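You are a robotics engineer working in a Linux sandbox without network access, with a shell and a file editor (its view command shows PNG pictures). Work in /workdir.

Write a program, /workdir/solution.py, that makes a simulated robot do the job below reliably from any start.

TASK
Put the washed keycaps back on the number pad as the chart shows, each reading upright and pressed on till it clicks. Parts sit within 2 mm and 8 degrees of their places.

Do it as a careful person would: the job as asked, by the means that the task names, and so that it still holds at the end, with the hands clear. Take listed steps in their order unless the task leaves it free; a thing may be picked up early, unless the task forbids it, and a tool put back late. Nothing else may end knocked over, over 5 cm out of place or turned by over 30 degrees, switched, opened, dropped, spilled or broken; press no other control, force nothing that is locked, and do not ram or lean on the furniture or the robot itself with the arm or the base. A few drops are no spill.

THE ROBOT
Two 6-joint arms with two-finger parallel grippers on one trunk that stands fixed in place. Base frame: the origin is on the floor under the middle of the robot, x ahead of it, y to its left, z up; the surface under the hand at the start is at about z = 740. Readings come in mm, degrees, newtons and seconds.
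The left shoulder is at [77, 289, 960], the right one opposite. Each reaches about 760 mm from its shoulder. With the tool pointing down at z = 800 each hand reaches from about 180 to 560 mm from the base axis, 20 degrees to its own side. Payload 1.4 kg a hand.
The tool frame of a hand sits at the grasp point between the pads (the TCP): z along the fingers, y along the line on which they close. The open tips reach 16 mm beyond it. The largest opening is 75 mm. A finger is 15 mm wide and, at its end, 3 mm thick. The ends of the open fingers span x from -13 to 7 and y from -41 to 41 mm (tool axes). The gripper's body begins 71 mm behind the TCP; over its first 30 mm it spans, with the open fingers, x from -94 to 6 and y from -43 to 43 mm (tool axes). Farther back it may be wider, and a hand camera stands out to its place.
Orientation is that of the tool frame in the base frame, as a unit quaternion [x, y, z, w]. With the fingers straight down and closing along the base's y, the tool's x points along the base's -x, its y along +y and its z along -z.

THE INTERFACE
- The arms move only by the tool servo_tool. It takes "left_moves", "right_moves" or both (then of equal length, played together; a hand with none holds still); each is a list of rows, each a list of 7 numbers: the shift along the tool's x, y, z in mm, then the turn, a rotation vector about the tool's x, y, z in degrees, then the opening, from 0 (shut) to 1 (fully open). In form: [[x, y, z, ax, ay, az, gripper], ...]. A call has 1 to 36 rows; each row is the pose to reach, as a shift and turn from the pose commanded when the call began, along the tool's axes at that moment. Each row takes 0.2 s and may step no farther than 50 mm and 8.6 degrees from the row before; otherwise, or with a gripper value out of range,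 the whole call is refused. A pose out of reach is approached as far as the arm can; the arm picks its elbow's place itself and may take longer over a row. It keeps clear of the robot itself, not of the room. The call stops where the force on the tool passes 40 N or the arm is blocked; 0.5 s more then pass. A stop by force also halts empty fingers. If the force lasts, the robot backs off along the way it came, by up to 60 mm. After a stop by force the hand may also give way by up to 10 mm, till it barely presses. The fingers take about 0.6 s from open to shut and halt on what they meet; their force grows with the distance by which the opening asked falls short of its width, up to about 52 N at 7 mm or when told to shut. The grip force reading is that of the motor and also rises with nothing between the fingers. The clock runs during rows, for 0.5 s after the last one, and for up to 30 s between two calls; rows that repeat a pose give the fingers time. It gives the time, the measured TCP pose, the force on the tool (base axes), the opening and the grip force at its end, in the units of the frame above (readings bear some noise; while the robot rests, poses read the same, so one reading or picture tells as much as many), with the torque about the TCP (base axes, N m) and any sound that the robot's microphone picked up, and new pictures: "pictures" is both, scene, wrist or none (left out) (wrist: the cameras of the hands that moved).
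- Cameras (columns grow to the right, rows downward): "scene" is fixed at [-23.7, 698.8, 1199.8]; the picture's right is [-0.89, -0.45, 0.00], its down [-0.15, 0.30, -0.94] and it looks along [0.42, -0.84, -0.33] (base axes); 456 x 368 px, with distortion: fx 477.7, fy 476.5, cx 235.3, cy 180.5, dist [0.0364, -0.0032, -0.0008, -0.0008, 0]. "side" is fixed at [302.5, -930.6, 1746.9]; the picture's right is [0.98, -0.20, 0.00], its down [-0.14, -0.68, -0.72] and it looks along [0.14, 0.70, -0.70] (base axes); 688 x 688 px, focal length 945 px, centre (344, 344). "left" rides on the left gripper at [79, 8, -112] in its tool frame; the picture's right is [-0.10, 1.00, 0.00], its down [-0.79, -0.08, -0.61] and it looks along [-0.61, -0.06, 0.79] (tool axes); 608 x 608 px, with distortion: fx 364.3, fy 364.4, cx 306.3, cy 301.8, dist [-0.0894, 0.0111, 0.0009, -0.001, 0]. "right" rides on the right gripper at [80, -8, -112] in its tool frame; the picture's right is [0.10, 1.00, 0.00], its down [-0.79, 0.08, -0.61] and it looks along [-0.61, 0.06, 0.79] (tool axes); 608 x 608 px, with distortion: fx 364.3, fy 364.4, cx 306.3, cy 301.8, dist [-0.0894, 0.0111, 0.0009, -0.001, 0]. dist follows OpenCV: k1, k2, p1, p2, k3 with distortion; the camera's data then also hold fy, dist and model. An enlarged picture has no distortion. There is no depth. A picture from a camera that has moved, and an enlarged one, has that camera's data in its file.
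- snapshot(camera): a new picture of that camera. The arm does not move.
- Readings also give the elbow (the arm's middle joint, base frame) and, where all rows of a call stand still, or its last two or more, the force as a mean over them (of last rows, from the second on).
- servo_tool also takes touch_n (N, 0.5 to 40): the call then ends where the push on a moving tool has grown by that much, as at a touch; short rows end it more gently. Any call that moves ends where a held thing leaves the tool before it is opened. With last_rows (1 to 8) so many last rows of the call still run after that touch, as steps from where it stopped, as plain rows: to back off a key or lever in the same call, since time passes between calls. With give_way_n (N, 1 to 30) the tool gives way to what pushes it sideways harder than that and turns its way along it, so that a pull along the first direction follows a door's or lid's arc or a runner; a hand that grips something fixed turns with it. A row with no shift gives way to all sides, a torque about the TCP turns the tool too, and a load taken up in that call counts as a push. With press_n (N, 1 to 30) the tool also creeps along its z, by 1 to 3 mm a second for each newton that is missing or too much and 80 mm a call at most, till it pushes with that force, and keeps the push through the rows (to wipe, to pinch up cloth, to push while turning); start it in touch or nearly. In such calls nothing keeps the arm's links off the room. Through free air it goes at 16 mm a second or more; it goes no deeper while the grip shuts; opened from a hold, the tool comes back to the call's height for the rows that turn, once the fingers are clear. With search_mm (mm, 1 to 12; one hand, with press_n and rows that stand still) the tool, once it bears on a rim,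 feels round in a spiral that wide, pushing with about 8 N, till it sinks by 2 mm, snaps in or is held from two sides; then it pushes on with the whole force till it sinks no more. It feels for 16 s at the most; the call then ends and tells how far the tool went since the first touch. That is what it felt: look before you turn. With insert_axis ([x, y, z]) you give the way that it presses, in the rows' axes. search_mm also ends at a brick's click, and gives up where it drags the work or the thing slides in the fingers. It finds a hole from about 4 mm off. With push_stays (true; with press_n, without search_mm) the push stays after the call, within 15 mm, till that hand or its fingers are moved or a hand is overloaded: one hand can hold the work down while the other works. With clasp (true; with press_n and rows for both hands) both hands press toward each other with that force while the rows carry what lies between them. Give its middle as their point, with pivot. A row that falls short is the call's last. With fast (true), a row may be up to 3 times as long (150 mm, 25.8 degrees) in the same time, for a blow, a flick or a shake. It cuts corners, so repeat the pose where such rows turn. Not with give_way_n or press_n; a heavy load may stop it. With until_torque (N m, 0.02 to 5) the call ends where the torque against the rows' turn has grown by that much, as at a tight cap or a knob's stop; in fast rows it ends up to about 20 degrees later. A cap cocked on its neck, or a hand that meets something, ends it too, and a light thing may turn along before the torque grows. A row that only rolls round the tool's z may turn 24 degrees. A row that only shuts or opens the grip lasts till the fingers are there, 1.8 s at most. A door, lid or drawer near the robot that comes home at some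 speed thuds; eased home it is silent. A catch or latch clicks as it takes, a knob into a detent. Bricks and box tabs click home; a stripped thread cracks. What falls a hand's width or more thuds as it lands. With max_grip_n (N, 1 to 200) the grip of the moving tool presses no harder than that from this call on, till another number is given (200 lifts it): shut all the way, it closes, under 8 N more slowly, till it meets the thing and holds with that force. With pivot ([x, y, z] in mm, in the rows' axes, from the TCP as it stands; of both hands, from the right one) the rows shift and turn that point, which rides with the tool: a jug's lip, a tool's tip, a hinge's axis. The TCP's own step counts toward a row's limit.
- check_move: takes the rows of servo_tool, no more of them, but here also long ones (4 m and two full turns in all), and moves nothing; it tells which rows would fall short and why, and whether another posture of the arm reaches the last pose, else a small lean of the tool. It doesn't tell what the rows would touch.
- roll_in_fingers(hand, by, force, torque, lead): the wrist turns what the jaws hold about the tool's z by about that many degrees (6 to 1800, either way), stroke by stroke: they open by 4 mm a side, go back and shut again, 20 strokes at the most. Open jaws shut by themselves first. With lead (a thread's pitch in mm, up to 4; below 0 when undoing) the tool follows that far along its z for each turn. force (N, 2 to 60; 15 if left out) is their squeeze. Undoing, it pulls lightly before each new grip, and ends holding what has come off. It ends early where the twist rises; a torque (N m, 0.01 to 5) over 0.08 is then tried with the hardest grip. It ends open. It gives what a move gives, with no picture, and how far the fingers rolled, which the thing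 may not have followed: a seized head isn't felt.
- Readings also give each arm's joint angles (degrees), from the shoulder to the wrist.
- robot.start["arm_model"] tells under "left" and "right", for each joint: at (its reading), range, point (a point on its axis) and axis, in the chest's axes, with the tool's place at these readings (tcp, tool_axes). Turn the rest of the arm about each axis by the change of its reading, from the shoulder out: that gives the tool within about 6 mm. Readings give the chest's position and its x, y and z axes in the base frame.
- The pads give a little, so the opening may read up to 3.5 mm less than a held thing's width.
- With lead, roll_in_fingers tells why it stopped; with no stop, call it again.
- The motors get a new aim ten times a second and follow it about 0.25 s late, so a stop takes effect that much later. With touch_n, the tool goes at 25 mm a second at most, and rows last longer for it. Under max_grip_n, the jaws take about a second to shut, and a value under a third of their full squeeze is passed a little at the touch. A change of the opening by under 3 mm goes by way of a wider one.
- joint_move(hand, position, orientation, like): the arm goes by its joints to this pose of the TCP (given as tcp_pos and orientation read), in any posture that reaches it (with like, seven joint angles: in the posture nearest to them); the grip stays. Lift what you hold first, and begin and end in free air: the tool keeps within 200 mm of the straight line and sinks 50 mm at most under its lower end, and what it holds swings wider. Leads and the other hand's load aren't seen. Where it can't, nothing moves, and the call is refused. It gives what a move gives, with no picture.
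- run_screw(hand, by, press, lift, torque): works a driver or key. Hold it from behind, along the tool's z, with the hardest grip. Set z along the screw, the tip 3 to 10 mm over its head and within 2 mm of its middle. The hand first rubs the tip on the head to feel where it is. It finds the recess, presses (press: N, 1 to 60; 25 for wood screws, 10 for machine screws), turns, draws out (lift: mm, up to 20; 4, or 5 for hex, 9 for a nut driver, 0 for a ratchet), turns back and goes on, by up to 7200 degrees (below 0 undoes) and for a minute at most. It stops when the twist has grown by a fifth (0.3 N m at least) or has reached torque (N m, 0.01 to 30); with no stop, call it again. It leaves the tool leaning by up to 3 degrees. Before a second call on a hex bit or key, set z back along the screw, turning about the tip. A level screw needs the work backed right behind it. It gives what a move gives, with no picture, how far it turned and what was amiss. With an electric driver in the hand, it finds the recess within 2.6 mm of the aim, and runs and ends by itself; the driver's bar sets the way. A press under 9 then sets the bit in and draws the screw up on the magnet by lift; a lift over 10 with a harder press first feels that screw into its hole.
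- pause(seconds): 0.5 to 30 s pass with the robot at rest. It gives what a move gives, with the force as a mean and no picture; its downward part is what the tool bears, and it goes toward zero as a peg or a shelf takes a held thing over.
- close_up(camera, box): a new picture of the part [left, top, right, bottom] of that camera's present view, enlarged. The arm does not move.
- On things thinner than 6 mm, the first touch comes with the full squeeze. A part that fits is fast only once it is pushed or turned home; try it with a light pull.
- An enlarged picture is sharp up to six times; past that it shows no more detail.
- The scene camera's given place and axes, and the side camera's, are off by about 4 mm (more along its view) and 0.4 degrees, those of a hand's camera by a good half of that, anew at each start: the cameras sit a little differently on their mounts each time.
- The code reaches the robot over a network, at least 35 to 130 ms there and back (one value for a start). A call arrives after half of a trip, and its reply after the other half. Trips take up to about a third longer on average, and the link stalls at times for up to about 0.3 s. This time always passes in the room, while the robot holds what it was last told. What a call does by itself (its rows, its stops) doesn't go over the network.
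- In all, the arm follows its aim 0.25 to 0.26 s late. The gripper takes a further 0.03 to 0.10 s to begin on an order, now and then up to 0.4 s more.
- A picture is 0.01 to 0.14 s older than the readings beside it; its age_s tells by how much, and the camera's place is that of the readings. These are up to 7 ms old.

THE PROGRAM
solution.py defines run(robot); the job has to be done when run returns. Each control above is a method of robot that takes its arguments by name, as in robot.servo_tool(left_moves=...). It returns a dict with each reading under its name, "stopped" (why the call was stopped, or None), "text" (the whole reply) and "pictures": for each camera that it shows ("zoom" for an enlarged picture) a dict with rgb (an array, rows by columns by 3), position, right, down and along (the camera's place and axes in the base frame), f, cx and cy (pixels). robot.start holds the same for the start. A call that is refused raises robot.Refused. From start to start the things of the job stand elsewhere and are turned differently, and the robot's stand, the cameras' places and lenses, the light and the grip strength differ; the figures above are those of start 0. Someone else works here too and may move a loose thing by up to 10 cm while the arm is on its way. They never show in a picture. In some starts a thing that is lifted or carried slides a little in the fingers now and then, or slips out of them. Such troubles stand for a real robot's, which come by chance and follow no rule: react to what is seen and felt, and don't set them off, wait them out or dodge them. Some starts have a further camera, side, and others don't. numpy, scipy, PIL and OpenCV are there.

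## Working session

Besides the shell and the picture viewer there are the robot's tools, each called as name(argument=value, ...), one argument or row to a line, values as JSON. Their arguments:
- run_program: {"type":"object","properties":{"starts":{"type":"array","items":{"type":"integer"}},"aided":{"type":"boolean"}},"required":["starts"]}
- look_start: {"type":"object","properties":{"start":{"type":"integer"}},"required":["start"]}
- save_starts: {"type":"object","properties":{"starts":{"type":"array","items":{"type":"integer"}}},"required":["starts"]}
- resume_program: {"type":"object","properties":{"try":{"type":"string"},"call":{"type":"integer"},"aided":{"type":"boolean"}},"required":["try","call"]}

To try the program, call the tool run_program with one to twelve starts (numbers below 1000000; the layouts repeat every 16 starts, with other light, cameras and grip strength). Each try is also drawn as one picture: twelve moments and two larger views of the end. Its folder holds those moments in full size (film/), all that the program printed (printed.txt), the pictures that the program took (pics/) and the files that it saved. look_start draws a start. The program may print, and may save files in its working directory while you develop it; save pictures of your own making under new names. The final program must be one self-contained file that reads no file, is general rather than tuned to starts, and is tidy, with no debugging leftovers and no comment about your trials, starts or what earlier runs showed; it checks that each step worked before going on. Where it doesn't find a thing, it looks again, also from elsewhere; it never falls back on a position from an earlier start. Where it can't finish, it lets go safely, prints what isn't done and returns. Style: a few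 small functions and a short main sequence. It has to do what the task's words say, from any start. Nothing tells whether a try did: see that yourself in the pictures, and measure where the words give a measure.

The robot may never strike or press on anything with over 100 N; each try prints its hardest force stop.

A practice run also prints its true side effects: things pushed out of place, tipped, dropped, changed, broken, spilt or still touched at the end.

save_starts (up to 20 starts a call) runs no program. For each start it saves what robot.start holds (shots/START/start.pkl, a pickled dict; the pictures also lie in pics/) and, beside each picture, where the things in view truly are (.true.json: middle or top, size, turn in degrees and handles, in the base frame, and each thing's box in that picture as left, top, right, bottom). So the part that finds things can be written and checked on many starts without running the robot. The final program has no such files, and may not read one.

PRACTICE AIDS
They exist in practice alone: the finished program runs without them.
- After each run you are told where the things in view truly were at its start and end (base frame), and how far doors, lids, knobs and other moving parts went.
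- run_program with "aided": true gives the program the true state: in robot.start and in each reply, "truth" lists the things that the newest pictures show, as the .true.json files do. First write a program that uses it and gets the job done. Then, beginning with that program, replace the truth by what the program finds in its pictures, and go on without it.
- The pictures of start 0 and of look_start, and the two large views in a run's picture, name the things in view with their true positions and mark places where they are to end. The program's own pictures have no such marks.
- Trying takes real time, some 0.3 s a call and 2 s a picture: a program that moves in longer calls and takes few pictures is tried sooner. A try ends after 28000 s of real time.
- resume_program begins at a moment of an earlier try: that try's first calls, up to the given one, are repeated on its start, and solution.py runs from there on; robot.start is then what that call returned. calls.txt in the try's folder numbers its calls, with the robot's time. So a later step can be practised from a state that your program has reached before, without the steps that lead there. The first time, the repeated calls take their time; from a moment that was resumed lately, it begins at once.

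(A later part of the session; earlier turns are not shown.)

```bash
cd /workdir; ls; ls runs; wc -l src/* dev/*.py; ls -la runs/011_start5 | head -30
```

```text
build.sh
dev
pics
runs
shots
solution.py
src
start0
v
003_start8
004_start5
005_start6
006_start0
007_start14
007_start7
008_start6
009_start6
010_start6
011_start14
011_start5
011_start7
011_start8
   49 src/a_head.py
  127 src/b_geom.py
  255 src/c_vis.py
  127 src/d_hand.py
  152 src/e_bench.py
   69 src/f_plan.py
  180 src/g_act.py
   60 dev/base.py
   37 dev/dbg.py
    0 dev/dbgq.py
   26 dev/e1.py
   32 dev/e2.py
   26 dev/e3.py
   25 dev/e4.py
    8 dev/ed.py
   52 dev/geo.py
   27 dev/kin.py
   25 dev/lib.py
    9 dev/mkleg.py
   51 dev/pad0.py
   11 dev/sheet.py
   24 dev/t.py
    5 dev/t2.py
   13 dev/t3.py
   13 dev/t4.py
   13 dev/t5.py
   21 dev/t6.py
   18 dev/tmpl.py
   72 dev/vis0.py
   82 dev/x1.py
   13 dev/x2.py
 1622 total
total 2104
drwxr-xr-x  4 agent agent    4096 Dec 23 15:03 .
drwxr-xr-x 15 agent agent    4096 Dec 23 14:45 ..
-rw-r--r--  1 agent agent   10753 Jan  1  1970 calls.txt
drwxr-xr-x  2 agent agent    4096 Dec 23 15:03 film
-rw-r--r--  1 agent agent 1115903 Jan  1  1970 film.png
-rw-r--r--  1 agent agent   27009 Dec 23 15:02 log.txt
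-rw-r--r--  1 agent agent  182015 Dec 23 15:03 moves.pkl
drwxr-xr-x  2 agent agent   16384 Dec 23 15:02 pics
-rw-r--r--  1 agent agent      18 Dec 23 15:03 printed.txt
-rw-r--r--  1 agent agent   50074 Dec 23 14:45 solution.py
-rw-r--r--  1 agent agent  720345 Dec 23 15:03 views.pkl
```

```bash
cd /workdir; cat src/a_head.py src/b_geom.py src/c_vis.py
```

```text
"""Put the keycaps back on the number pad, steering by the wrist cameras.

Poses are 4x4 matrices in mm and degrees. A cap's frame lies in the middle of its underside and
the pad's amid the tops of its stems, both with x to the reader's right and z up. A hand's frame
is the tool frame moved out to the fingertips.
"""
from collections import Counter, namedtuple
from itertools import product

import cv2
import numpy as np
from numpy.linalg import inv, norm
from scipy.optimize import least_squares
from scipy.spatial.transform import Rotation

CHART = ["789-", "456+", "123=", "0%.="]
# The ink on each cap's top as a 9 x 9 thumbnail, from 0 (bare) to 9 (covered).
LEGENDS = {
    "7": "056650000 011450000 001710000 005400000 008200000 006000000 111000000 335444451 212321230",
    "8": "026620000 063370000 036630000 064460000 073370000 025520000 212100000 325300000 022100000",
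    "9": "026610000 073460000 073370000 026570000 043550000 015510000 232122210 334444430 102311300",
    "-": "000000000 000000000 166652000 144331000 000000000 000000000 242012000 243344400 233434200",
    "4": "001630000 005740000 025540000 072650000 055761000 000320000 210022100 313544200 232322200",
    "5": "046640000 053000000 067730000 021280000 053470000 025510000 224103000 346445000 233334000",
    "6": "015620000 054330000 075620000 073370000 054460000 015510000 232122200 343354400 111321100",
    "+": "002200000 004300000 278771000 015410000 004300000 000000000 040030300 163545400 323434400",
    "1": "015500000 045600000 003600000 003600000 014610000 046660000 231000300 342544400 232234300",
    "2": "026620000 053460000 000650000 006500000 056210000 056650000 231000000 315444541 231322221",
    "3": "026620000 042460000 003630000 002550000 064470000 025520000 231132210 333343330 102311110",
    "0": "016610000 054450000 072270000 072270000 054450000 015510000 211010000 344461000 232332000",
    "%": "000000000 253320000 335540000 035523000 022351000 000000000 242102000 344425000 210424000",
    ".": "000000000 000000000 001100000 019910000 018800000 000000000 232002000 314543000 232322000",
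    "=": "133331000 133331000 000000000 000000000 000000000 000000000 000000000 000000000 232233320",
}
# A cap's cross sections as (half width, corner radius, height); the Enter cap is longer.
CAP_RINGS = [(9.0, 0.45, 0.0), (7.63, 1.54, 10.58), (7.22, 1.2, 11.0), (8.6, 0.75, 4.0)]
CAP_HEIGHT = 11.0
KEY_PITCH = 19.0
BENCH_Z, BOARD_Z, STEM_Z = 740.0, 748.0, 771.0
RESTING_Z, SEATED_Z = -2.65, -3.85  # a cap on its stem, before and after the click
CARRY_Z = 800.0
BASE_X, BASE_Z = 165.0, 862.0  # the front and the top of the robot's base plate
# A finger's cross sections as (way back from the tip, least x, greatest x, thickness).
FINGER = np.array([(0, -5, 5, 3), (22, -16, 8, 7), (50, -40, 10, 18), (80, -90, 10, 30), (120, -94, 10, 30)])
FULL_OPENING = 75.0
GRIP_N, MOST_PRESS_N = 15.0, 28.0
SIDES = {"left": 1, "right": -1}


# ---------------------------------------------------------------- geometry

def frame(position=(0, 0, 0), rotation=(0, 0, 0)):
    pose = np.eye(4)
    pose[:3, :3], pose[:3, 3] = cv2.Rodrigues(np.radians(rotation))[0], position
    return pose


def shift(x=0, y=0, z=0):
    return frame((x, y, z))


def turn(x=0, y=0, z=0):
    return frame(rotation=(x, y, z))


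def vector(pose):
    return np.r_[pose[:3, 3], Rotation.from_matrix(pose[:3, :3]).as_rotvec(degrees=True)]


def apply(pose, points):
    return np.asarray(points) @ pose[:3, :3].T + pose[:3, 3]


def tilt(pose):
    return np.degrees(np.arccos(np.clip(pose[2, 2], -1, 1)))


def yaw(pose):
    return np.degrees(np.arctan2(pose[1, 0], pose[0, 0]))


def angle(pose):
    return norm(vector(pose)[3:])


def pointing(heading, pitch):
    """Fingers down, then pitched forward along a heading."""
    return turn(z=heading) @ turn(y=180 - pitch)


def forward(side, q):
    """The hand's pose for six joint angles."""
    return (frame((60, 300 * side, 960), (0, 0, q[0])) @ frame((20, 0, 0), (0, q[1], 0))
            @ frame((0, 0, 264), (0, q[2], 0)) @ frame((0, 0, 252.2), (0, q[3], 0))
            @ frame((0, 0, 74), (-q[4], 0, 0)) @ turn(z=q[5]) @ shift(44, 0, 182.4))


def joints(side, pose):
    """The six joint angles for a pose of the hand; beyond reach, the elbow's is 0."""
    wrist = apply(pose, (-44, 0, -182.4)) - (60, 300 * side, 960)
    azimuth = np.arctan2(wrist[1], wrist[0])
    wrist, x, z = np.array([wrist, pose[:3, 0], pose[:3, 2]]) @ turn(z=np.degrees(azimuth))[:3, :3]
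    lean = np.arctan2(z[0], -z[2])
    out, up = wrist[0] - 20 - 74 * np.sin(lean), wrist[2] + 74 * np.cos(lean)
    elbow = np.arccos(np.clip((out ** 2 + up ** 2 - 264 ** 2 - 252.2 ** 2) / (528 * 252.2), -1, 1))
    shoulder = np.arctan2(out, up) - np.arctan2(252.2 * np.sin(elbow), 264 + 252.2 * np.cos(elbow))
    roll = np.arctan2(x[1] / np.hypot(z[0], z[2]), -x[0] * np.cos(lean) - x[2] * np.sin(lean))
    return np.degrees([azimuth, shoulder, elbow, np.pi - lean - shoulder - elbow, np.arcsin(z[1]), roll])


# ---------------------------------------------------------------- shapes

def ring(half_x, half_y, radius, z):
    """Sixteen points round a rectangle with rounded corners, anticlockwise."""
    signs = np.repeat([(1, 1), (-1, 1), (-1, -1), (1, -1)], 4, axis=0)
    angles = np.radians(np.arange(4)[:, None] * 90 + [0, 30, 60, 90]).ravel()
    centres = signs * (half_x - radius, half_y - radius)
    return np.c_[centres + radius * np.c_[np.cos(angles), np.sin(angles)], np.full(16, z)]


def loop(points):
    return np.stack([points, np.roll(points, -1, axis=0)], axis=1)


def pieces(edges, length):
    """Cut edges into short pieces and leave out the tiny ones."""
    spans = edges[:, 1] - edges[:, 0]
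    counts = np.round(norm(spans, axis=1) / length).astype(int)
    edge = np.repeat(np.arange(len(edges)), counts)
    share = ((np.arange(len(edge)) - (counts.cumsum() - counts)[edge])[:, None] + [0, 1]) / counts[edge, None]
    return edges[edge, :1] + share[..., None] * spans[edge, None]


CAP_POINTS = {long: np.vstack([ring(half, half + long * KEY_PITCH / 2, radius, z)
                               for half, radius, z in CAP_RINGS]) for long in (False, True)}
MIDDLE = (0, 0, CAP_HEIGHT / 2)
STEMS = {key: np.mean([((c - 1.5) * KEY_PITCH, (1.5 - r) * KEY_PITCH, 0)
                       for r, c in product(range(4), repeat=2) if CHART[r][c] == key], axis=0)
         for key in LEGENDS}


class Cap(namedtuple("Cap", "pose long key")):
    """A keycap; its key is None as long as its legend hasn't been read."""

    @property
    def middle(self):
        return apply(self.pose, MIDDLE)

    @property
    def points(self):
        return apply(self.pose, CAP_POINTS[self.long])

    def moved(self, motion):
        return self._replace(pose=motion @ self.pose)


def cap_on(pad, key, z=SEATED_Z):
    """A cap upright on its own stem, or above it."""
    return Cap(pad @ frame(STEMS[key] + (0, 0, z)), key == "=", key)


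def cap_edges(view, pose, long):
    """The edges of a cap that show in a view: its outline and the creases between its faces."""
    points, eye = CAP_POINTS[long], apply(inv(pose), view.pose[:3, 3])
    base, top, waist = points[:16], points[16:32], points[48:]
    hull = cv2.convexHull(view.project(apply(pose, points)), returnPoints=False).ravel()
    normals = np.cross(np.roll(top, -1, axis=0) - top, top - base)
    facing = (normals * (eye - base)).sum(1) > 0.12 * norm(eye) * norm(normals, axis=1)
    edges = [loop(points[hull])]
    if eye[2] - CAP_HEIGHT > 0.12 * norm(eye):
        edges.append(loop(top)[facing])
    if eye[2] < -0.12 * norm(eye):
        edges += [loop(base)[facing], loop(ring(4.2, 4.2, 0, 0))]
    return pieces(np.vstack(edges), 1.0)


# ---------------------------------------------------------------- seeing

class View:
    """An undistorted picture and the pose of the camera that took it."""

    def __init__(self, picture, pose):
        self.rgb = cv2.GaussianBlur(picture["rgb"].astype(np.float32), (0, 0), 1)
        self.f, self.centre, self.pose = picture["f"], np.array([picture["cx"], picture["cy"]]), pose

    def project(self, points):
        seen = apply(inv(self.pose), points)
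        return (seen[..., :2] / np.maximum(seen[..., 2:], 1) * self.f + self.centre).astype(np.float32)

    def ray(self, pixel):
        ray = self.pose[:3, :3] @ np.r_[(pixel - self.centre) / self.f, 1]
        return ray / norm(ray)

    def locate(self, pixel, z):
        ray = self.ray(pixel)
        return self.pose[:3, 3] + ray * (z - self.pose[2, 3]) / min(ray[2], -0.01)

    def scale(self, point):
        """Pixels per mm at a point."""
        return self.f / max(apply(inv(self.pose), point)[2], 1)

    def sample(self, pixels):
        return cv2.remap(self.rgb, pixels.astype(np.float32), None, cv2.INTER_LINEAR,
                         borderMode=cv2.BORDER_REPLICATE)


def hidden(view, points, solids):
    """Which points fall outside the picture or within the outline of one of the solids."""
    mask = np.pad(np.zeros(np.subtract(view.rgb.shape[:2], 8), np.uint8), 4, constant_values=1)
    for solid in solids:
        cv2.fillConvexPoly(mask, np.int32(cv2.convexHull(view.project(solid))), 1)
    column, row = np.clip(np.int32(view.project(points)), 0, len(mask) - 1).T
    return cv2.dilate(mask, np.ones((7, 7)))[row, column] > 0


def uncovered(view, pose, edges, solids):
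    return edges[~hidden(view, apply(pose, edges.mean(1)), solids)]


def project_edges(view, edges):
    """The middles of edges in the picture, and the directions across them."""
    ends = view.project(edges)
    across = (ends[:, 1] - ends[:, 0]) @ [[0, -1], [1, 0]]
    return ends.mean(1), across / (norm(across, axis=1, keepdims=True) + 1e-9)


def slide(view, pose, edges, leeway):
    """Shift a pose across the line of sight to where its edges meet the most contrast."""
    if len(edges) < 20:
        return pose
    middles, across = project_edges(view, apply(pose, edges))
    scale = view.scale(pose[:3, 3])
    slides = np.array(list(product(np.arange(-leeway, leeway, 0.3) * scale, repeat=2)))
    spots, step = slides[:, None] + middles, 0.25 * scale * across
    contrast = np.sqrt(np.minimum(norm(view.sample(spots + step) - view.sample(spots - step), axis=2), 60)).sum(1)
    ray = view.ray(view.project(pose[:3, 3]) + slides[contrast.argmax()])
    sight = pose[:3, 3] - view.pose[:3, 3]
    return frame(ray * norm(sight) - sight) @ pose


def seek_edges(view, edges, reach):
    """Across each edge: the way to the colour step nearby, its direction, and if there is one."""
    middles, across = project_edges(view, edges)
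    steps = np.arange(-reach - 2, reach + 3)
    colours = view.sample(middles[:, None] + steps[:, None] * across[:, None])
    slope = norm(colours[:, 2:] - colours[:, :-2], axis=2)
    before, at, after = slope[:, :-2], slope[:, 1:-1], slope[:, 2:]
    merit = at * (at >= before) * (at > after) * np.exp(-(steps[2:-2] / reach) ** 2)
    fine = steps[2:-2] + np.clip((after - before) / np.maximum(4 * at - 2 * before - 2 * after, 1e-3), -1, 1)
    return fine[np.arange(len(edges)), merit.argmax(1)], across, merit.max(1) > 4


def fit_edges(view, pose, model, reaches):
    """Pull a pose on to the picture. Gives the pose and the share of the edges that agree."""
    for reach in reaches:
        edges = model(pose)
        if len(edges) < 20:
            return pose, 0.0
        way, across, found = seek_edges(view, apply(pose, edges), reach)
        points, relative = edges.mean(1), inv(view.pose) @ pose
        seen = apply(relative, points)
        pull = np.c_[across, -(across * seen[:, :2]).sum(1) / seen[:, 2]] * view.f / seen[:, 2:] @ relative[:3, :3]
        slopes, step = np.c_[pull, np.radians(np.cross(points, pull))], np.zeros(6)
        for width in reach * np.array([1, 0.7, 0.5, 0.4, 0.3]):
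            weighted = slopes.T * found / (1 + ((way - slopes @ step) / width) ** 2) ** 2
            step = np.linalg.solve(weighted @ slopes + 0.02 * np.eye(6), weighted @ way)
        pose = pose @ frame(step[:3], step[3:])
    return pose, np.mean(found * np.exp(-((way - slopes @ step) / 0.8) ** 2))


def cap_blobs(view, margin=0.14, darkest=0):
    """Outlines of cap-sized patches; the green board and the blue bench both lack red."""
    red, green, blue = cv2.split(view.rgb + 4)
    redness = cv2.GaussianBlur(np.log(red / green), (0, 0), 1) - 0.06 * (blue > 1.17 * green)
    ground = redness < min(-0.17, np.percentile(redness, 5) + 0.12)
    if not ground.any():
        return []
    mask = np.uint8((redness > np.median(redness[ground]) + margin) & (red > darkest * np.median(red[ground])))
    size = int(4 * view.scale(view.locate(np.array(mask.shape) / 2, BOARD_Z))) | 1
    disc = cv2.getStructuringElement(cv2.MORPH_ELLIPSE, (size, size))
    blobs = []
    for outline in cv2.findContours(cv2.morphologyEx(mask, cv2.MORPH_OPEN, disc), cv2.RETR_EXTERNAL,
                                    cv2.CHAIN_APPROX_NONE)[0]:
        area = cv2.contourArea(outline) / view.scale(view.locate(outline.mean((0, 1)), BOARD_Z)) ** 2
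        if 100 < area < 1500 and 1 < outline.min() and outline.max() < len(mask) - 2:
            blobs.append(outline[:, 0])
    return blobs


def outline_poses(view, outline, long):
    """The poses in which a cap would have about this outline, the likeliest first."""
    ray = view.ray(outline.mean(0))
    look = frame(view.pose[:3, 3]) @ turn(z=np.degrees(np.arctan2(ray[1], ray[0]))) @ turn(y=np.degrees(np.arccos(ray[2])))
    rays = np.array([view.ray(pixel) for pixel in cv2.convexHull(outline)[:, 0]]) @ look[:3, :3]
    angles = np.radians(np.arange(0, 360, 5))
    around = np.array([np.cos(angles), np.sin(angles)])
    extent = (rays[:, :2] / rays[:, 2:] @ around).max(0)
    extents = np.array([np.roll(extent, -k) for k in range(len(angles))]).T
    found = []
    for elevation, azimuth in product(range(5, 180, 10), range(0, 180 if long else 90, 10)):
        attitude = turn(x=elevation) @ turn(z=azimuth) @ inv(frame(MIDDLE))
        basis = np.c_[around.T, (apply(attitude, CAP_POINTS[long])[:, :2] @ around).max(0)]
        fits, misfits = np.linalg.lstsq(basis, extents, rcond=None)[:2]
        x, y, size = fits[:, misfits.argmin()]
        found.append((misfits.min(), look @ turn(z=5 * misfits.argmin()) @ shift(x / size, y / size, 1 / size) @ attitude))
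    poses = []
    for _, pose in sorted(found, key=lambda item: item[0]):
        if all(tilt(inv(other) @ pose) > 22 for other in poses):
            poses.append(pose)
    return poses[:8]


def read_legend(view, pose, long):
    """Name the cap and turn its frame to read upright; the key is None if it can't be read."""
    eye = apply(inv(pose), view.pose[:3, 3])
    x, y = np.meshgrid(np.linspace(-6.43, 6.43, 90), np.linspace(1, -1, 90) * (6.43 + 9.4 * long))
    top = view.sample(view.project(apply(pose, np.dstack([x, y, np.full_like(x, CAP_HEIGHT)]))))[..., 0] + 1
    bare = cv2.morphologyEx(top, cv2.MORPH_CLOSE, np.ones((29, 29)))
    ink = cv2.resize(1 - top / bare, (9, 9), interpolation=cv2.INTER_AREA)
    if eye[2] - CAP_HEIGHT < 0.2 * norm(eye) or ink.std() < 0.008:
        return Cap(pose, long, None)
    scores = sorted((np.corrcoef(np.rot90(ink, -k).ravel(), [int(c) for c in text if c != " "])[0, 1], key, k)
                    for key, text in LEGENDS.items() if long == (key == "=") for k in range(0, 4, 1 + long))
    score, key, k = scores[-1]
    if score < 0.85 or score < scores[-2][0] + 0.05:
        return Cap(pose, long, None)
    return Cap(pose @ turn(z=90 * k), long, key)


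def fit_cap(view, guess, long, covers=(), slack=1.3):
    """The cap within slack mm of a guessed pose, and how well it agrees with the picture."""
    reach = int(np.clip(slack * view.scale(guess[:3, 3]), 4, 16))
    pose, score = fit_edges(view, guess, lambda p: uncovered(view, p, cap_edges(view, p, long), covers),
                            (reach, reach, reach // 2, 3, 2, 2))
    cap = read_legend(view, pose, long)
    return cap, score + 0.3 * (cap.key is not None)


def track_cap(view, cap, covers, leeway):
    """The cap when it lies within leeway mm of where it is expected, or None."""
    guess = slide(view, cap.pose, uncovered(view, cap.pose, cap_edges(view, cap.pose, cap.long), covers), leeway)
    found, score = max((fit_cap(view, guess, cap.long, covers, slack) for slack in (0.3, 0.7, 1.3)),
                       key=lambda fit: fit[1])
    log('  cap', found.key, round(score, 2), found.middle - cap.middle, vector(inv(cap.pose) @ found.pose)[3:])
    return found._replace(key=found.key or cap.key) if score > 0.65 else None


def find_cap(view, near, within):
    """The cap that lies nearest to a point, in whatever attitude, or None."""
    blobs = [(norm(view.locate(outline.mean(0), near[2]) - near), outline)
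             for cut in ((0.14, 0), (0.09, 0), (0.09, 0.9), (0.09, 1.3)) for outline in cap_blobs(view, *cut)]
    best, best_score = None, 0.62
    for distance, outline in blobs:
        if distance < min(within, min(d for d, _ in blobs) + 8) and best_score < 1.2:
            red, _, blue = np.median(view.sample((outline + outline.mean(0))[None] / 2)[0], axis=0)
            long = bool(red > 2 * blue)
            for guess in outline_poses(view, outline, long):
                cap, score = fit_cap(view, guess, long)
                if score > best_score and abs(cap.middle[2] - near[2]) < 20:
                    best, best_score = cap, score
    log('find', near, best and (best.key, best.middle, round(tilt(best.pose))), round(best_score, 2))
    return best


def pad_edges(view, pose, seated, covers):
    """The pad's edges that show: its rim, the crosses on bare stems and the tops of seated caps."""
    arm = np.array([(1.9, -0.55, 0), (1.9, 0.55, 0), (0.55, 0.55, 0)])
    cross = np.vstack([apply(turn(z=90 * k), arm) for k in range(4)])
    rim = pieces(np.vstack([loop(ring(39, 39, 0, -10)), loop(ring(45.6, 49.6, 5, -10.4) + (0, 4, 0))]), 2.5)
    low = np.vstack([rim] + [loop(cross + stem) for key, stem in STEMS.items() if key not in seated])
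    eye = apply(inv(pose), view.pose[:3, 3])
    tops = [top_edges(eye - STEMS[key], key == "=") + STEMS[key] + (0, 0, SEATED_Z) for key in seated]
    low = uncovered(view, pose, low, [cap_on(pose, key).points for key in seated])
    return uncovered(view, pose, np.vstack([low] + tops), covers)


def top_edges(eye, long):
    """The border of a cap's top: below the bevel, or above it where the bevel faces away."""
    below, above = loop(CAP_POINTS[long][16:32]), loop(CAP_POINTS[long][32:48])
    outward = np.cross(below[:, 1] - below[:, 0], (0, 0, 1))
    away = outward @ eye < -eye[2] * norm(outward, axis=1)
    return pieces(np.where(away[:, None, None], above, below), 2.5)


def track_pad(view, guess, seated, covers, leeway):
    """The pad's pose when it lies within leeway mm of a guess, or None."""
    log('  pad guess', vector(guess))
    guess = slide(view, guess, pad_edges(view, guess, seated, covers), leeway)
    edges = pad_edges(view, guess, seated, covers)
    pose, score = fit_edges(view, guess, lambda _: edges, (6, 4, 3, 2, 2))
    log('  pad', len(edges), round(score, 2), vector(pose))
    return pose if score > 0.5 else None


def find_pad(view):
    """The pose of the bare pad, roughly, from the pattern of its red stems, or None."""
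    red, green, blue = cv2.split(view.rgb)
    mask = np.uint8((red > 1.35 * green + 8) & (green - blue < 0.25 * (red - blue)))
    _, _, stats, centres = cv2.connectedComponentsWithStats(cv2.morphologyEx(mask, cv2.MORPH_CLOSE, np.ones((3, 3))))
    spots = np.array([view.locate(centre, STEM_Z - 2) for centre in centres])
    sized = [12 < area / view.scale(spot) ** 2 < 110 for area, spot in zip(stats[:, 4], spots)]
    centres, spots, stems = centres[sized], spots[sized], np.array(list(STEMS.values())) - (0, 0, 2.5)
    if len(spots) < 14:
        return None
    anchor = spots[norm(spots - np.median(spots, axis=0), axis=1).argmin()]
    tries = [norm(apply(frame(anchor, (0, 0, heading)) @ frame(-stem), stems)[:, None] - spots, axis=2)
             for heading, stem in product(range(0, 360, 4), stems)]
    gaps = min(tries, key=lambda g: np.minimum(g.min(1), 9).sum())
    matched = gaps.min(1) < 7
    if matched.sum() < 14:
        return None
    _, rotation, position = cv2.solvePnP(stems[matched], (centres[gaps.argmin(1)[matched]] - view.centre) / view.f,
                                         np.eye(3), None, flags=cv2.SOLVEPNP_SQPNP)
    return view.pose @ frame(position.ravel(), np.degrees(rotation.ravel()))


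def find_tips(view, opening):
    """Where the fingertips show in a view that is given in the hand's frame."""
    tips = []
    for side in (-1, 1):
        y, z = np.meshgrid(side * opening / 2 + np.arange(-12, 12, 0.1), np.arange(22, -20, -0.1))
        colours = view.sample(view.project(np.dstack([np.full_like(y, 5), y, z])))
        greenness = np.uint8(np.clip(4 * colours[..., 1] - 3.2 * colours[..., 0], 0, 255))
        mask = cv2.threshold(greenness, 0, 1, cv2.THRESH_OTSU + cv2.THRESH_BINARY_INV)[1]
        labels = cv2.connectedComponents(cv2.morphologyEx(mask, cv2.MORPH_OPEN, np.ones((7, 7))))[1]
        finger = labels == np.bincount(labels[-1], mask[-1]).argmax()
        end = finger & (z > z[finger].max() - 1.5)
        tips.append((5, y[end].mean(), z[end].mean()))
    return np.array(tips)
```

```bash
cd /workdir; cat src/d_hand.py src/e_bench.py src/f_plan.py
```

```text
# ---------------------------------------------------------------- the hands

class Hand:
    """One arm and its camera, in true poses: the readings are corrected by joint offsets."""

    def __init__(self, robot, name):
        self.robot, self.name, self.side, self.reply = robot, name, SIDES[name], robot.start
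        self.offsets, self.opening, self.clicks = np.zeros(6), FULL_OPENING, 0
        self.lens = robot.start["pictures"][name]
        axes = Rotation.from_matrix(np.c_[self.lens["right"], self.lens["down"], self.lens["along"]])
        self.eye = inv(self.reading) @ frame(self.lens["position"], axes.as_rotvec(degrees=True))

    @property
    def reading(self):
        rotation = Rotation.from_quat(self.reply[self.name + "_orientation"]).as_rotvec(degrees=True)
        return frame(self.reply[self.name + "_tcp_pos"], rotation) @ shift(z=16)

    @property
    def pose(self):
        return self.offset(self.reading, self.offsets)

    @property
    def width(self):
        return self.reply[self.name + "_width"]

    @property
    def push(self):
        return self.reply[self.name + "_contact_force"][2]

    def offset(self, pose, offsets):
        q = joints(self.side, pose)
        return forward(self.side, q + offsets) @ inv(forward(self.side, q)) @ pose

    def fingers(self):
        """Convex pieces that enclose the fingers as they stand."""
        rings = [[[(x, side * (self.width / 2 + y), 0.5 - back) for x in (least - 1, most + 1) for y in (-0.8, thick + 1)]
                  for back, least, most, thick in FINGER] for side in (-1, 1)]
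        return [apply(self.pose, finger[k] + finger[k + 1]) for finger in rings for k in range(3)]

    def outline(self, opening):
        """Points round the camera, its line of sight and the gripper, with a margin away from the tips."""
        points = [apply(self.eye, list(product((-17, 0, 17), (-17, 0, 17), (-29, -12, 5))))]
        points += [np.linspace(self.eye[:3, 3] + (8, y, 5), (10, y, 0), 12)[:8] for y in (-12, 12)]
        for back in np.linspace(0, 11, 18) ** 2:
            least, most, thick = (np.interp(back, FINGER[:, 0], column) for column in FINGER.T[1:])
            across = opening / 2 + np.array([0, 0.5, 1]) * (thick + back / 20)
            points.append(list(product(np.linspace(least - back / 20, most + back / 20, 5), [*across, *-across], [-back])))
        return np.vstack(points)

    def reaches(self, pose, spare=5.0):
        """Whether a pose leaves every joint so many degrees from its end."""
        _, _, elbow, pitch, lean, roll = joints(self.side, pose) - self.offsets
        return min(elbow - 21, 155 - elbow, 87 - abs(pitch - 13.75), 80 - abs(lean), 117 - abs(roll)) > spare

    def above_base(self, pose, outline):
        """By how much the hand clears the robot's base plate."""
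        points = apply(self.offset(pose, -self.offsets), outline)
        return points[points[:, 0] < BASE_X, 2].min(initial=np.inf) - BASE_Z

    def servo(self, poses, **options):
        """One call that takes the hand through these poses."""
        rows = [[*vector(shift(z=16) @ inv(self.reading) @ self.offset(pose, -self.offsets) @ shift(z=-16)).tolist(),
                 float(self.opening) / FULL_OPENING] for pose in poses]
        self.reply = self.robot.servo_tool(**{self.name + "_moves": rows}, **options)
        heard = str(self.reply.get("heard"))
        self.clicks += heard.count("snap") + heard.count("click") - heard.count("pop")

    def glide(self, goal, step=4.0):
        """Go to a nearby pose in a straight line and settle there."""
        way = vector(inv(self.pose) @ goal)
        count = min(33, int(max(norm(way[:3]) / step, norm(way[3:]) / 4)) + 1)
        shares = np.minimum(np.arange(1, count + 3) / count, 1)
        self.servo([self.pose @ frame(share * way[:3], share * way[3:]) for share in shares])

    def grip(self, opening):
        self.opening = min(opening, FULL_OPENING)
        self.servo([self.pose] * 2, max_grip_n=GRIP_N)

    def route(self, goal):
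        """Poses that lead straight up, across by the joints and straight down to a goal."""
        start, outline = self.pose, self.outline(max(self.width, self.opening))
        crossing = [forward(self.side, q) for q in np.linspace(joints(self.side, start), joints(self.side, goal), 120)]
        height = max(CARRY_Z, *(pose[2, 3] - self.above_base(pose, outline) + 5 for pose in crossing))
        fine = ([shift(z=z) @ start for z in np.arange(0, height - start[2, 3], 4)]
                + [shift(z=max(0, height - pose[2, 3])) @ pose for pose in crossing]
                + [shift(z=z) @ goal for z in np.arange(0, height - goal[2, 3], 4)[::-1]])
        poses = [start]
        for pose in fine + [goal]:
            way = vector(inv(poses[-1]) @ pose)
            strides = max(norm(way[:3]) / (28 if pose[2, 3] > height - 1 else 12), norm(way[3:]) / 6)
            poses += [poses[-1] @ frame(k / strides * way[:3], k / strides * way[3:]) for k in range(1, int(strides) + 1)]
        return poses[1:] + [goal] * 3

    def travel(self, goal):
        """Go to a pose, crossing over at a safe height. Tells if the hand got there."""
        for _ in range(4):
            self.servo(self.route(goal)[:36])
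            if self.reply["stopped"]:
                break
            if norm(vector(inv(self.pose) @ goal)) < 8:
                return True
        log('TRAVEL FAILED', vector(inv(self.pose) @ goal), self.reply['stopped'])
        return False

    def park(self):
        rest = shift(270, 430 * self.side, 930) @ pointing(0, 0)
        return norm(vector(inv(self.pose) @ rest)) < 30 or self.travel(rest)

    def look(self, point, span):
        """A picture that shows about span mm round a point."""
        camera = self.pose @ self.eye
        x, y, depth = apply(inv(camera), point)
        bend = 1 + self.lens["dist"][0] * min((x * x + y * y) / depth ** 2, 1)
        half = np.clip(self.lens["f"] * span / 2 / depth, 51, 303)
        middle = np.array([x, y]) / depth * bend * self.lens["f"] + (self.lens["cx"], self.lens["cy"])
        left, top = np.clip(middle - half, 0, len(self.lens["rgb"]) - 2 * half).astype(int).tolist()
        box = [left, top, left + int(2 * half), top + int(2 * half)]
        return View(self.robot.close_up(camera=self.name, box=box)["pictures"]["zoom"], camera)

    def measure_eye(self):
        """The camera's place on the hand, from where the open fingertips show."""
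        view = self.look(self.pose[:3, 3], 105)
        view.pose = self.eye
        first, second = find_tips(view, self.width) - self.eye[:3, 3]
        return (5, 0, -0.7) - (first + second) / 2 * (self.width + 3.25) / norm(second - first)


# ---------------------------------------------------------------- the bench

class Bench:
    """The hands and what is known of the pad and the caps."""

    def __init__(self, robot):
        self.hands = [Hand(robot, name) for name in SIDES]
        self.pad, self.seated, self.loose = None, [], []
        self.handled, self.chance = Counter(), np.random.default_rng(0)
        self.heights = np.full((800, 1400), BENCH_Z, np.float32)

    @property
    def missing(self):
        return len(STEMS) - len(self.seated) - len(self.loose)

    def cells(self, points):
        """Where points lie on the height map, which has a cell for each mm round the pad."""
        return np.int32(np.clip(apply(inv(self.pad), points)[:, :2] + (700.5, 400.5), 0, (1399, 799)))

    def map_heights(self):
        """Draw the chart's stand, the board, the nest, the pad and the caps on the height map."""
        self.heights[:] = BENCH_Z + 2.5 * np.maximum(np.arange(-400, 400) - 222, 0)[:, None]
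        fixed = [ring(420, 178, 0, -23) - (0, 21, 0), ring(53, 56, 0, -18) + (0, 2, 0),
                 ring(46, 50, 0, -10) + (0, 4, 0), ring(37, 37, 0, -4)]
        fixed += [ring(4, 4, 0, 0) + stem for stem in STEMS.values()]
        caps = [cap_on(self.pad, key) for key in self.seated] + self.loose
        for solid in [apply(self.pad, part) for part in fixed] + [cap.points for cap in caps]:
            cv2.fillConvexPoly(self.heights, cv2.convexHull(self.cells(solid)), solid[:, 2].max())

    def clearance(self, points):
        """How high each point lies above the things on the bench."""
        column, row = self.cells(points).T
        return points[:, 2] - self.heights[row, column]

    def admits(self, hand, pose, outline):
        """Whether a hand can take a pose without touching anything."""
        return (hand.reaches(pose) and (self.pad is None or self.clearance(apply(pose, outline)).min() > 0.5)
                and hand.above_base(pose, outline) > 0)

    def bring(self, hand, pose):
        """Take a hand to a pose, with the other one out of its way."""
        return all(other.park() for other in self.hands if other is not hand) and hand.travel(pose)

    def aim_at(self, point, distance, swing=0, pitch=0, hands=None):
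        """Point an open hand at a point from a distance. Gives that hand, or None."""
        for hand in hands or sorted(self.hands, key=lambda h: -h.side * point[1]):
            heading = np.degrees(np.arctan2(point[1] - 300 * hand.side, point[0] - 60)) + swing
            for lean in sorted(range(-25, 55, 5), key=lambda p: abs(p - pitch - (point[0] - 330) / 12)):
                pose = frame(point) @ pointing(heading, lean) @ shift(z=-distance)
                if self.admits(hand, pose, hand.outline(FULL_OPENING)):
                    hand.opening = FULL_OPENING
                    return hand if self.bring(hand, pose) else None
        return None

    def forget(self, cap):
        self.loose = [other for other in self.loose
                      if norm(other.middle - cap.middle) > 12 and not (cap.key and other.key == cap.key)]
        self.map_heights()

    def note(self, cap):
        self.forget(cap)
        self.seated = [key for key in self.seated if key != cap.key]
        self.loose.append(cap)
        self.map_heights()


def locate_pad(bench):
    """Look over the bench till the pad shows. Tells if it did."""
    for swing, x, y in product((0, 40), (430, 330, 530), (0, 140, -140, 280, -280)):
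        hand = bench.aim_at((x, y, STEM_Z), 140, swing)
        bench.pad = find_pad(hand.look((x, y, STEM_Z), 330)) if hand else None
        if bench.pad is not None:
            log('PAD', vector(bench.pad))
            bench.pad = frame((*bench.pad[:2, 3], STEM_Z), (0, 0, yaw(bench.pad)))
            bench.map_heights()
            return True
    return False


def sight_pad(bench, hand):
    """Set a hand's camera, then gather its readings and the pad's pose before it, from several sides."""
    places = [hand.measure_eye() for x, y in ((170, -70), (210, -110), (250, -70))
              if bench.aim_at(apply(bench.pad, (-x * hand.side, y, -23)), 80, hands=[hand])]
    log('eye', np.array(places) - hand.eye[:3, 3])
    hand.eye[:3, 3] = np.median([p for p in places if norm(p - hand.eye[:3, 3]) < 12] or [hand.eye[:3, 3]], axis=0)
    sightings = []
    for distance, swing, pitch in ((130, 0, 0), (95, -55, 5), (95, 0, 25), (95, 55, 5), (95, 20, -10)):
        if bench.aim_at(bench.pad[:3, 3], distance, swing, pitch, [hand]):
            view = hand.look(bench.pad[:3, 3], 160)
            pad = find_pad(view)
            pad = None if pad is None else track_pad(view, pad, (), hand.fingers(), 3)
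            sightings += [] if pad is None else [(hand, hand.reading, inv(hand.pose) @ pad)]
    return sightings


def calibrate(bench):
    """Fit the pad's place and the arms' joint offsets to what the cameras see. Tells if that worked."""
    sightings = [sighting for hand in bench.hands for sighting in sight_pad(bench, hand)]

    def unpack(x):
        return frame((x[0], x[1], STEM_Z), (0, 0, x[2])), dict(zip(bench.hands, x[3:].reshape(2, 6)))

    def misfits(x):
        pad, offsets = unpack(x)
        return np.concatenate([x[3:] / 2] + [vector(inv(pad) @ hand.offset(reading, offsets[hand]) @ seen)
                                             * (1, 1, 1, 4, 4, 4) for hand, reading, seen in sightings])

    if any(sum(sighting[0] is hand for sighting in sightings) < 2 for hand in bench.hands):
        return False
    fit = least_squares(misfits, [*bench.pad[:2, 3], yaw(bench.pad)] + [0] * 12, loss="soft_l1", f_scale=2)
    log('CAL', fit.x, '\n', fit.fun[12:].reshape(-1, 6))
    bench.pad, offsets = unpack(fit.x)
    for hand in bench.hands:
        hand.offsets = offsets[hand]
    return True


def examine(bench, point):
    """Make out the cap at a point from close by, and from other sides if its legend doesn't show."""
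    found = None
    for swing in (0, 45, -45):
        if hand := bench.aim_at(point, 70, swing):
            found = find_cap(hand.look(point, 70), point, 20) or found
        if found and (found.key or tilt(found.pose) > 70):
            break
    return found


def search(bench, near, lost=0):
    """Look over the bench, outward from a point, till no more caps are missing than were lost before."""
    unseen = apply(bench.pad, list(product(range(-420, 421, 30), range(-200, 221, 30), [-20])))
    dismissed = []
    while bench.missing > lost and len(unseen):
        unseen = unseen[norm(unseen - near, axis=1).argsort()]
        point, unseen = unseen[0], unseen[1:]
        if not (hand := bench.aim_at(point, 170, bench.chance.uniform(-10, 10))):
            continue
        view, fingers = hand.look(point, 500), hand.fingers()
        covered = [hidden(view, unseen + (x, y, 0), fingers) for x, y in product((-25, 25), repeat=2)]
        unseen = unseen[np.any(covered, axis=0) | (norm(unseen - point, axis=1) > 220)]
        spots = [view.locate(outline.mean(0), BOARD_Z + 5) for outline in cap_blobs(view)]
        known = dismissed + [cap.middle for cap in bench.loose]
        spots = [spot for spot in spots if norm(spot - point) < 250 and all(norm(spot - p) > 18 for p in known)
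                 and bench.clearance(spot[None])[0] > -2 and not hidden(view, spot[None], fingers)[0]]
        log('SEARCH', point, len(spots), len(unseen))
        for spot, cap in [(spot, find_cap(hand.look(spot, 70), spot, 20)) for spot in spots]:
            if cap := cap if cap and cap.key else examine(bench, spot):
                bench.note(cap)
            else:
                dismissed.append(spot)


# ---------------------------------------------------------------- planning

Grasp = namedtuple("Grasp", "hand pose opening pitch skew")
PITCHES = range(-30, 55, 5)


def grasps(bench, cap, axes, edge=0.0):
    """The ways to pinch a cap with the very tips, closing along one of these axes."""
    for hand, axis in product(bench.hands, [axis for axis in axes if abs(axis[2]) < 0.55]):
        opening = np.ptp(cap.points @ axis) + 10
        outline = np.vstack([hand.outline(opening), hand.outline(opening - 8)])
        skew = np.degrees(np.arccos(min(1, abs(axis @ cap.pose[:3, :3]).max())))
        level = turn(z=np.degrees(np.arctan2(-axis[0], axis[1]))) @ turn(x=np.degrees(np.arcsin(axis[2])))
        for pitch in PITCHES:
            pose = (frame(cap.middle + (0, 0, 2.5)) @ level @ turn(y=180 - pitch)
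                    @ shift(-(edge or np.clip(pitch / 8, -2.5, 2.5)), 0, 1 + skew / 25))
            if bench.admits(hand, pose, outline):
                yield Grasp(hand, pose, opening, pitch, skew)


def strain(hand, pose):
    """How awkward a pose is for the arm."""
    azimuth, _, elbow, _, _, roll = joints(hand.side, pose)
    return max(0, 55 - elbow) / 2 + max(0, abs(roll) - 90) / 5 + max(0, abs(azimuth) - 55) / 3


def plan_seating(bench, cap):
    """The best grasp with which a cap can go straight to its stem, or None."""
    if cap.key is None or tilt(cap.pose) > 10:
        return None
    cap = cap._replace(pose=frame(cap.pose[:3, 3], (0, 0, yaw(cap.pose))))
    carry = cap_on(bench.pad, cap.key, 10).pose @ inv(cap.pose)
    options = [grasp for grasp in grasps(bench, cap, [*cap.pose[:3, :2].T, *-cap.pose[:3, :2].T])
               if -20 <= grasp.pitch <= 30 and bench.admits(grasp.hand, carry @ grasp.pose, grasp.hand.outline(25))]
    return min(options, default=None, key=lambda g: abs(g.pitch - 3) + strain(g.hand, carry @ g.pose)
               + strain(g.hand, g.pose) / 2 + bench.chance.normal(0, 4 * bench.handled[cap.key]))


def releases(bench, hand, opening):
    """The poses in which a hand can put a cap down on a free spot of the board."""
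    room = cv2.distanceTransform(np.uint8(abs(bench.heights - BOARD_Z) < 1), cv2.DIST_L2, 5)
    spots = np.array(list(product(range(250, 460, 10), range(-300, 301, 10), [BOARD_Z + 6])))
    column, row = bench.cells(spots).T
    outline, poses = hand.outline(opening), []
    for x, y in ((310, 70), (370, 170)):
        spot = spots[np.argmax(np.minimum(room[row, column], 55) - norm(spots[:, :2] - (x, y * hand.side), axis=1) / 5)]
        poses += [frame(spot) @ pointing(heading, pitch) for heading, pitch in product(range(0, 360, 15), PITCHES)]
    return [pose for pose in poses if bench.admits(hand, pose, outline)]


def choose_release(bench, poses, held):
    """The release that leaves a held cap most nearly upright and turned like the pad, and its cost."""
    poses = np.array(poses)
    ends = inv(bench.pad) @ poses @ held.pose
    tilts, pitches = np.degrees(np.arccos(np.clip([ends[:, 2, 2], -poses[:, 2, 2]], -1, 1)))
    costs = np.maximum(tilts - 10, tilts / 2) + 0.3 * pitches - 15 * ends[:, 0, 0] * (tilts < 45)
    return costs.min(), poses[costs.argmin()]


def plan_shifting(bench, cap):
    """The best grasp with which to put a cap down again in a handier place and attitude, or None."""
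    axes = [*cap.pose[:3, :3].T, *-cap.pose[:3, :3].T] + [turn(z=z)[:3, 0] for z in range(0, 360, 15)]
    drops = {hand: releases(bench, hand, 35) for hand in bench.hands}
    options = list(grasps(bench, cap, axes)) or list(grasps(bench, cap, axes, edge=5))
    return min((grasp for grasp in options if drops[grasp.hand]), default=None,
               key=lambda g: choose_release(bench, drops[g.hand], cap.moved(inv(g.pose)))[0] + g.skew
               + 0.3 * abs(g.pitch) + strain(g.hand, g.pose) + bench.chance.normal(0, 2 * bench.handled[cap.key]))
```

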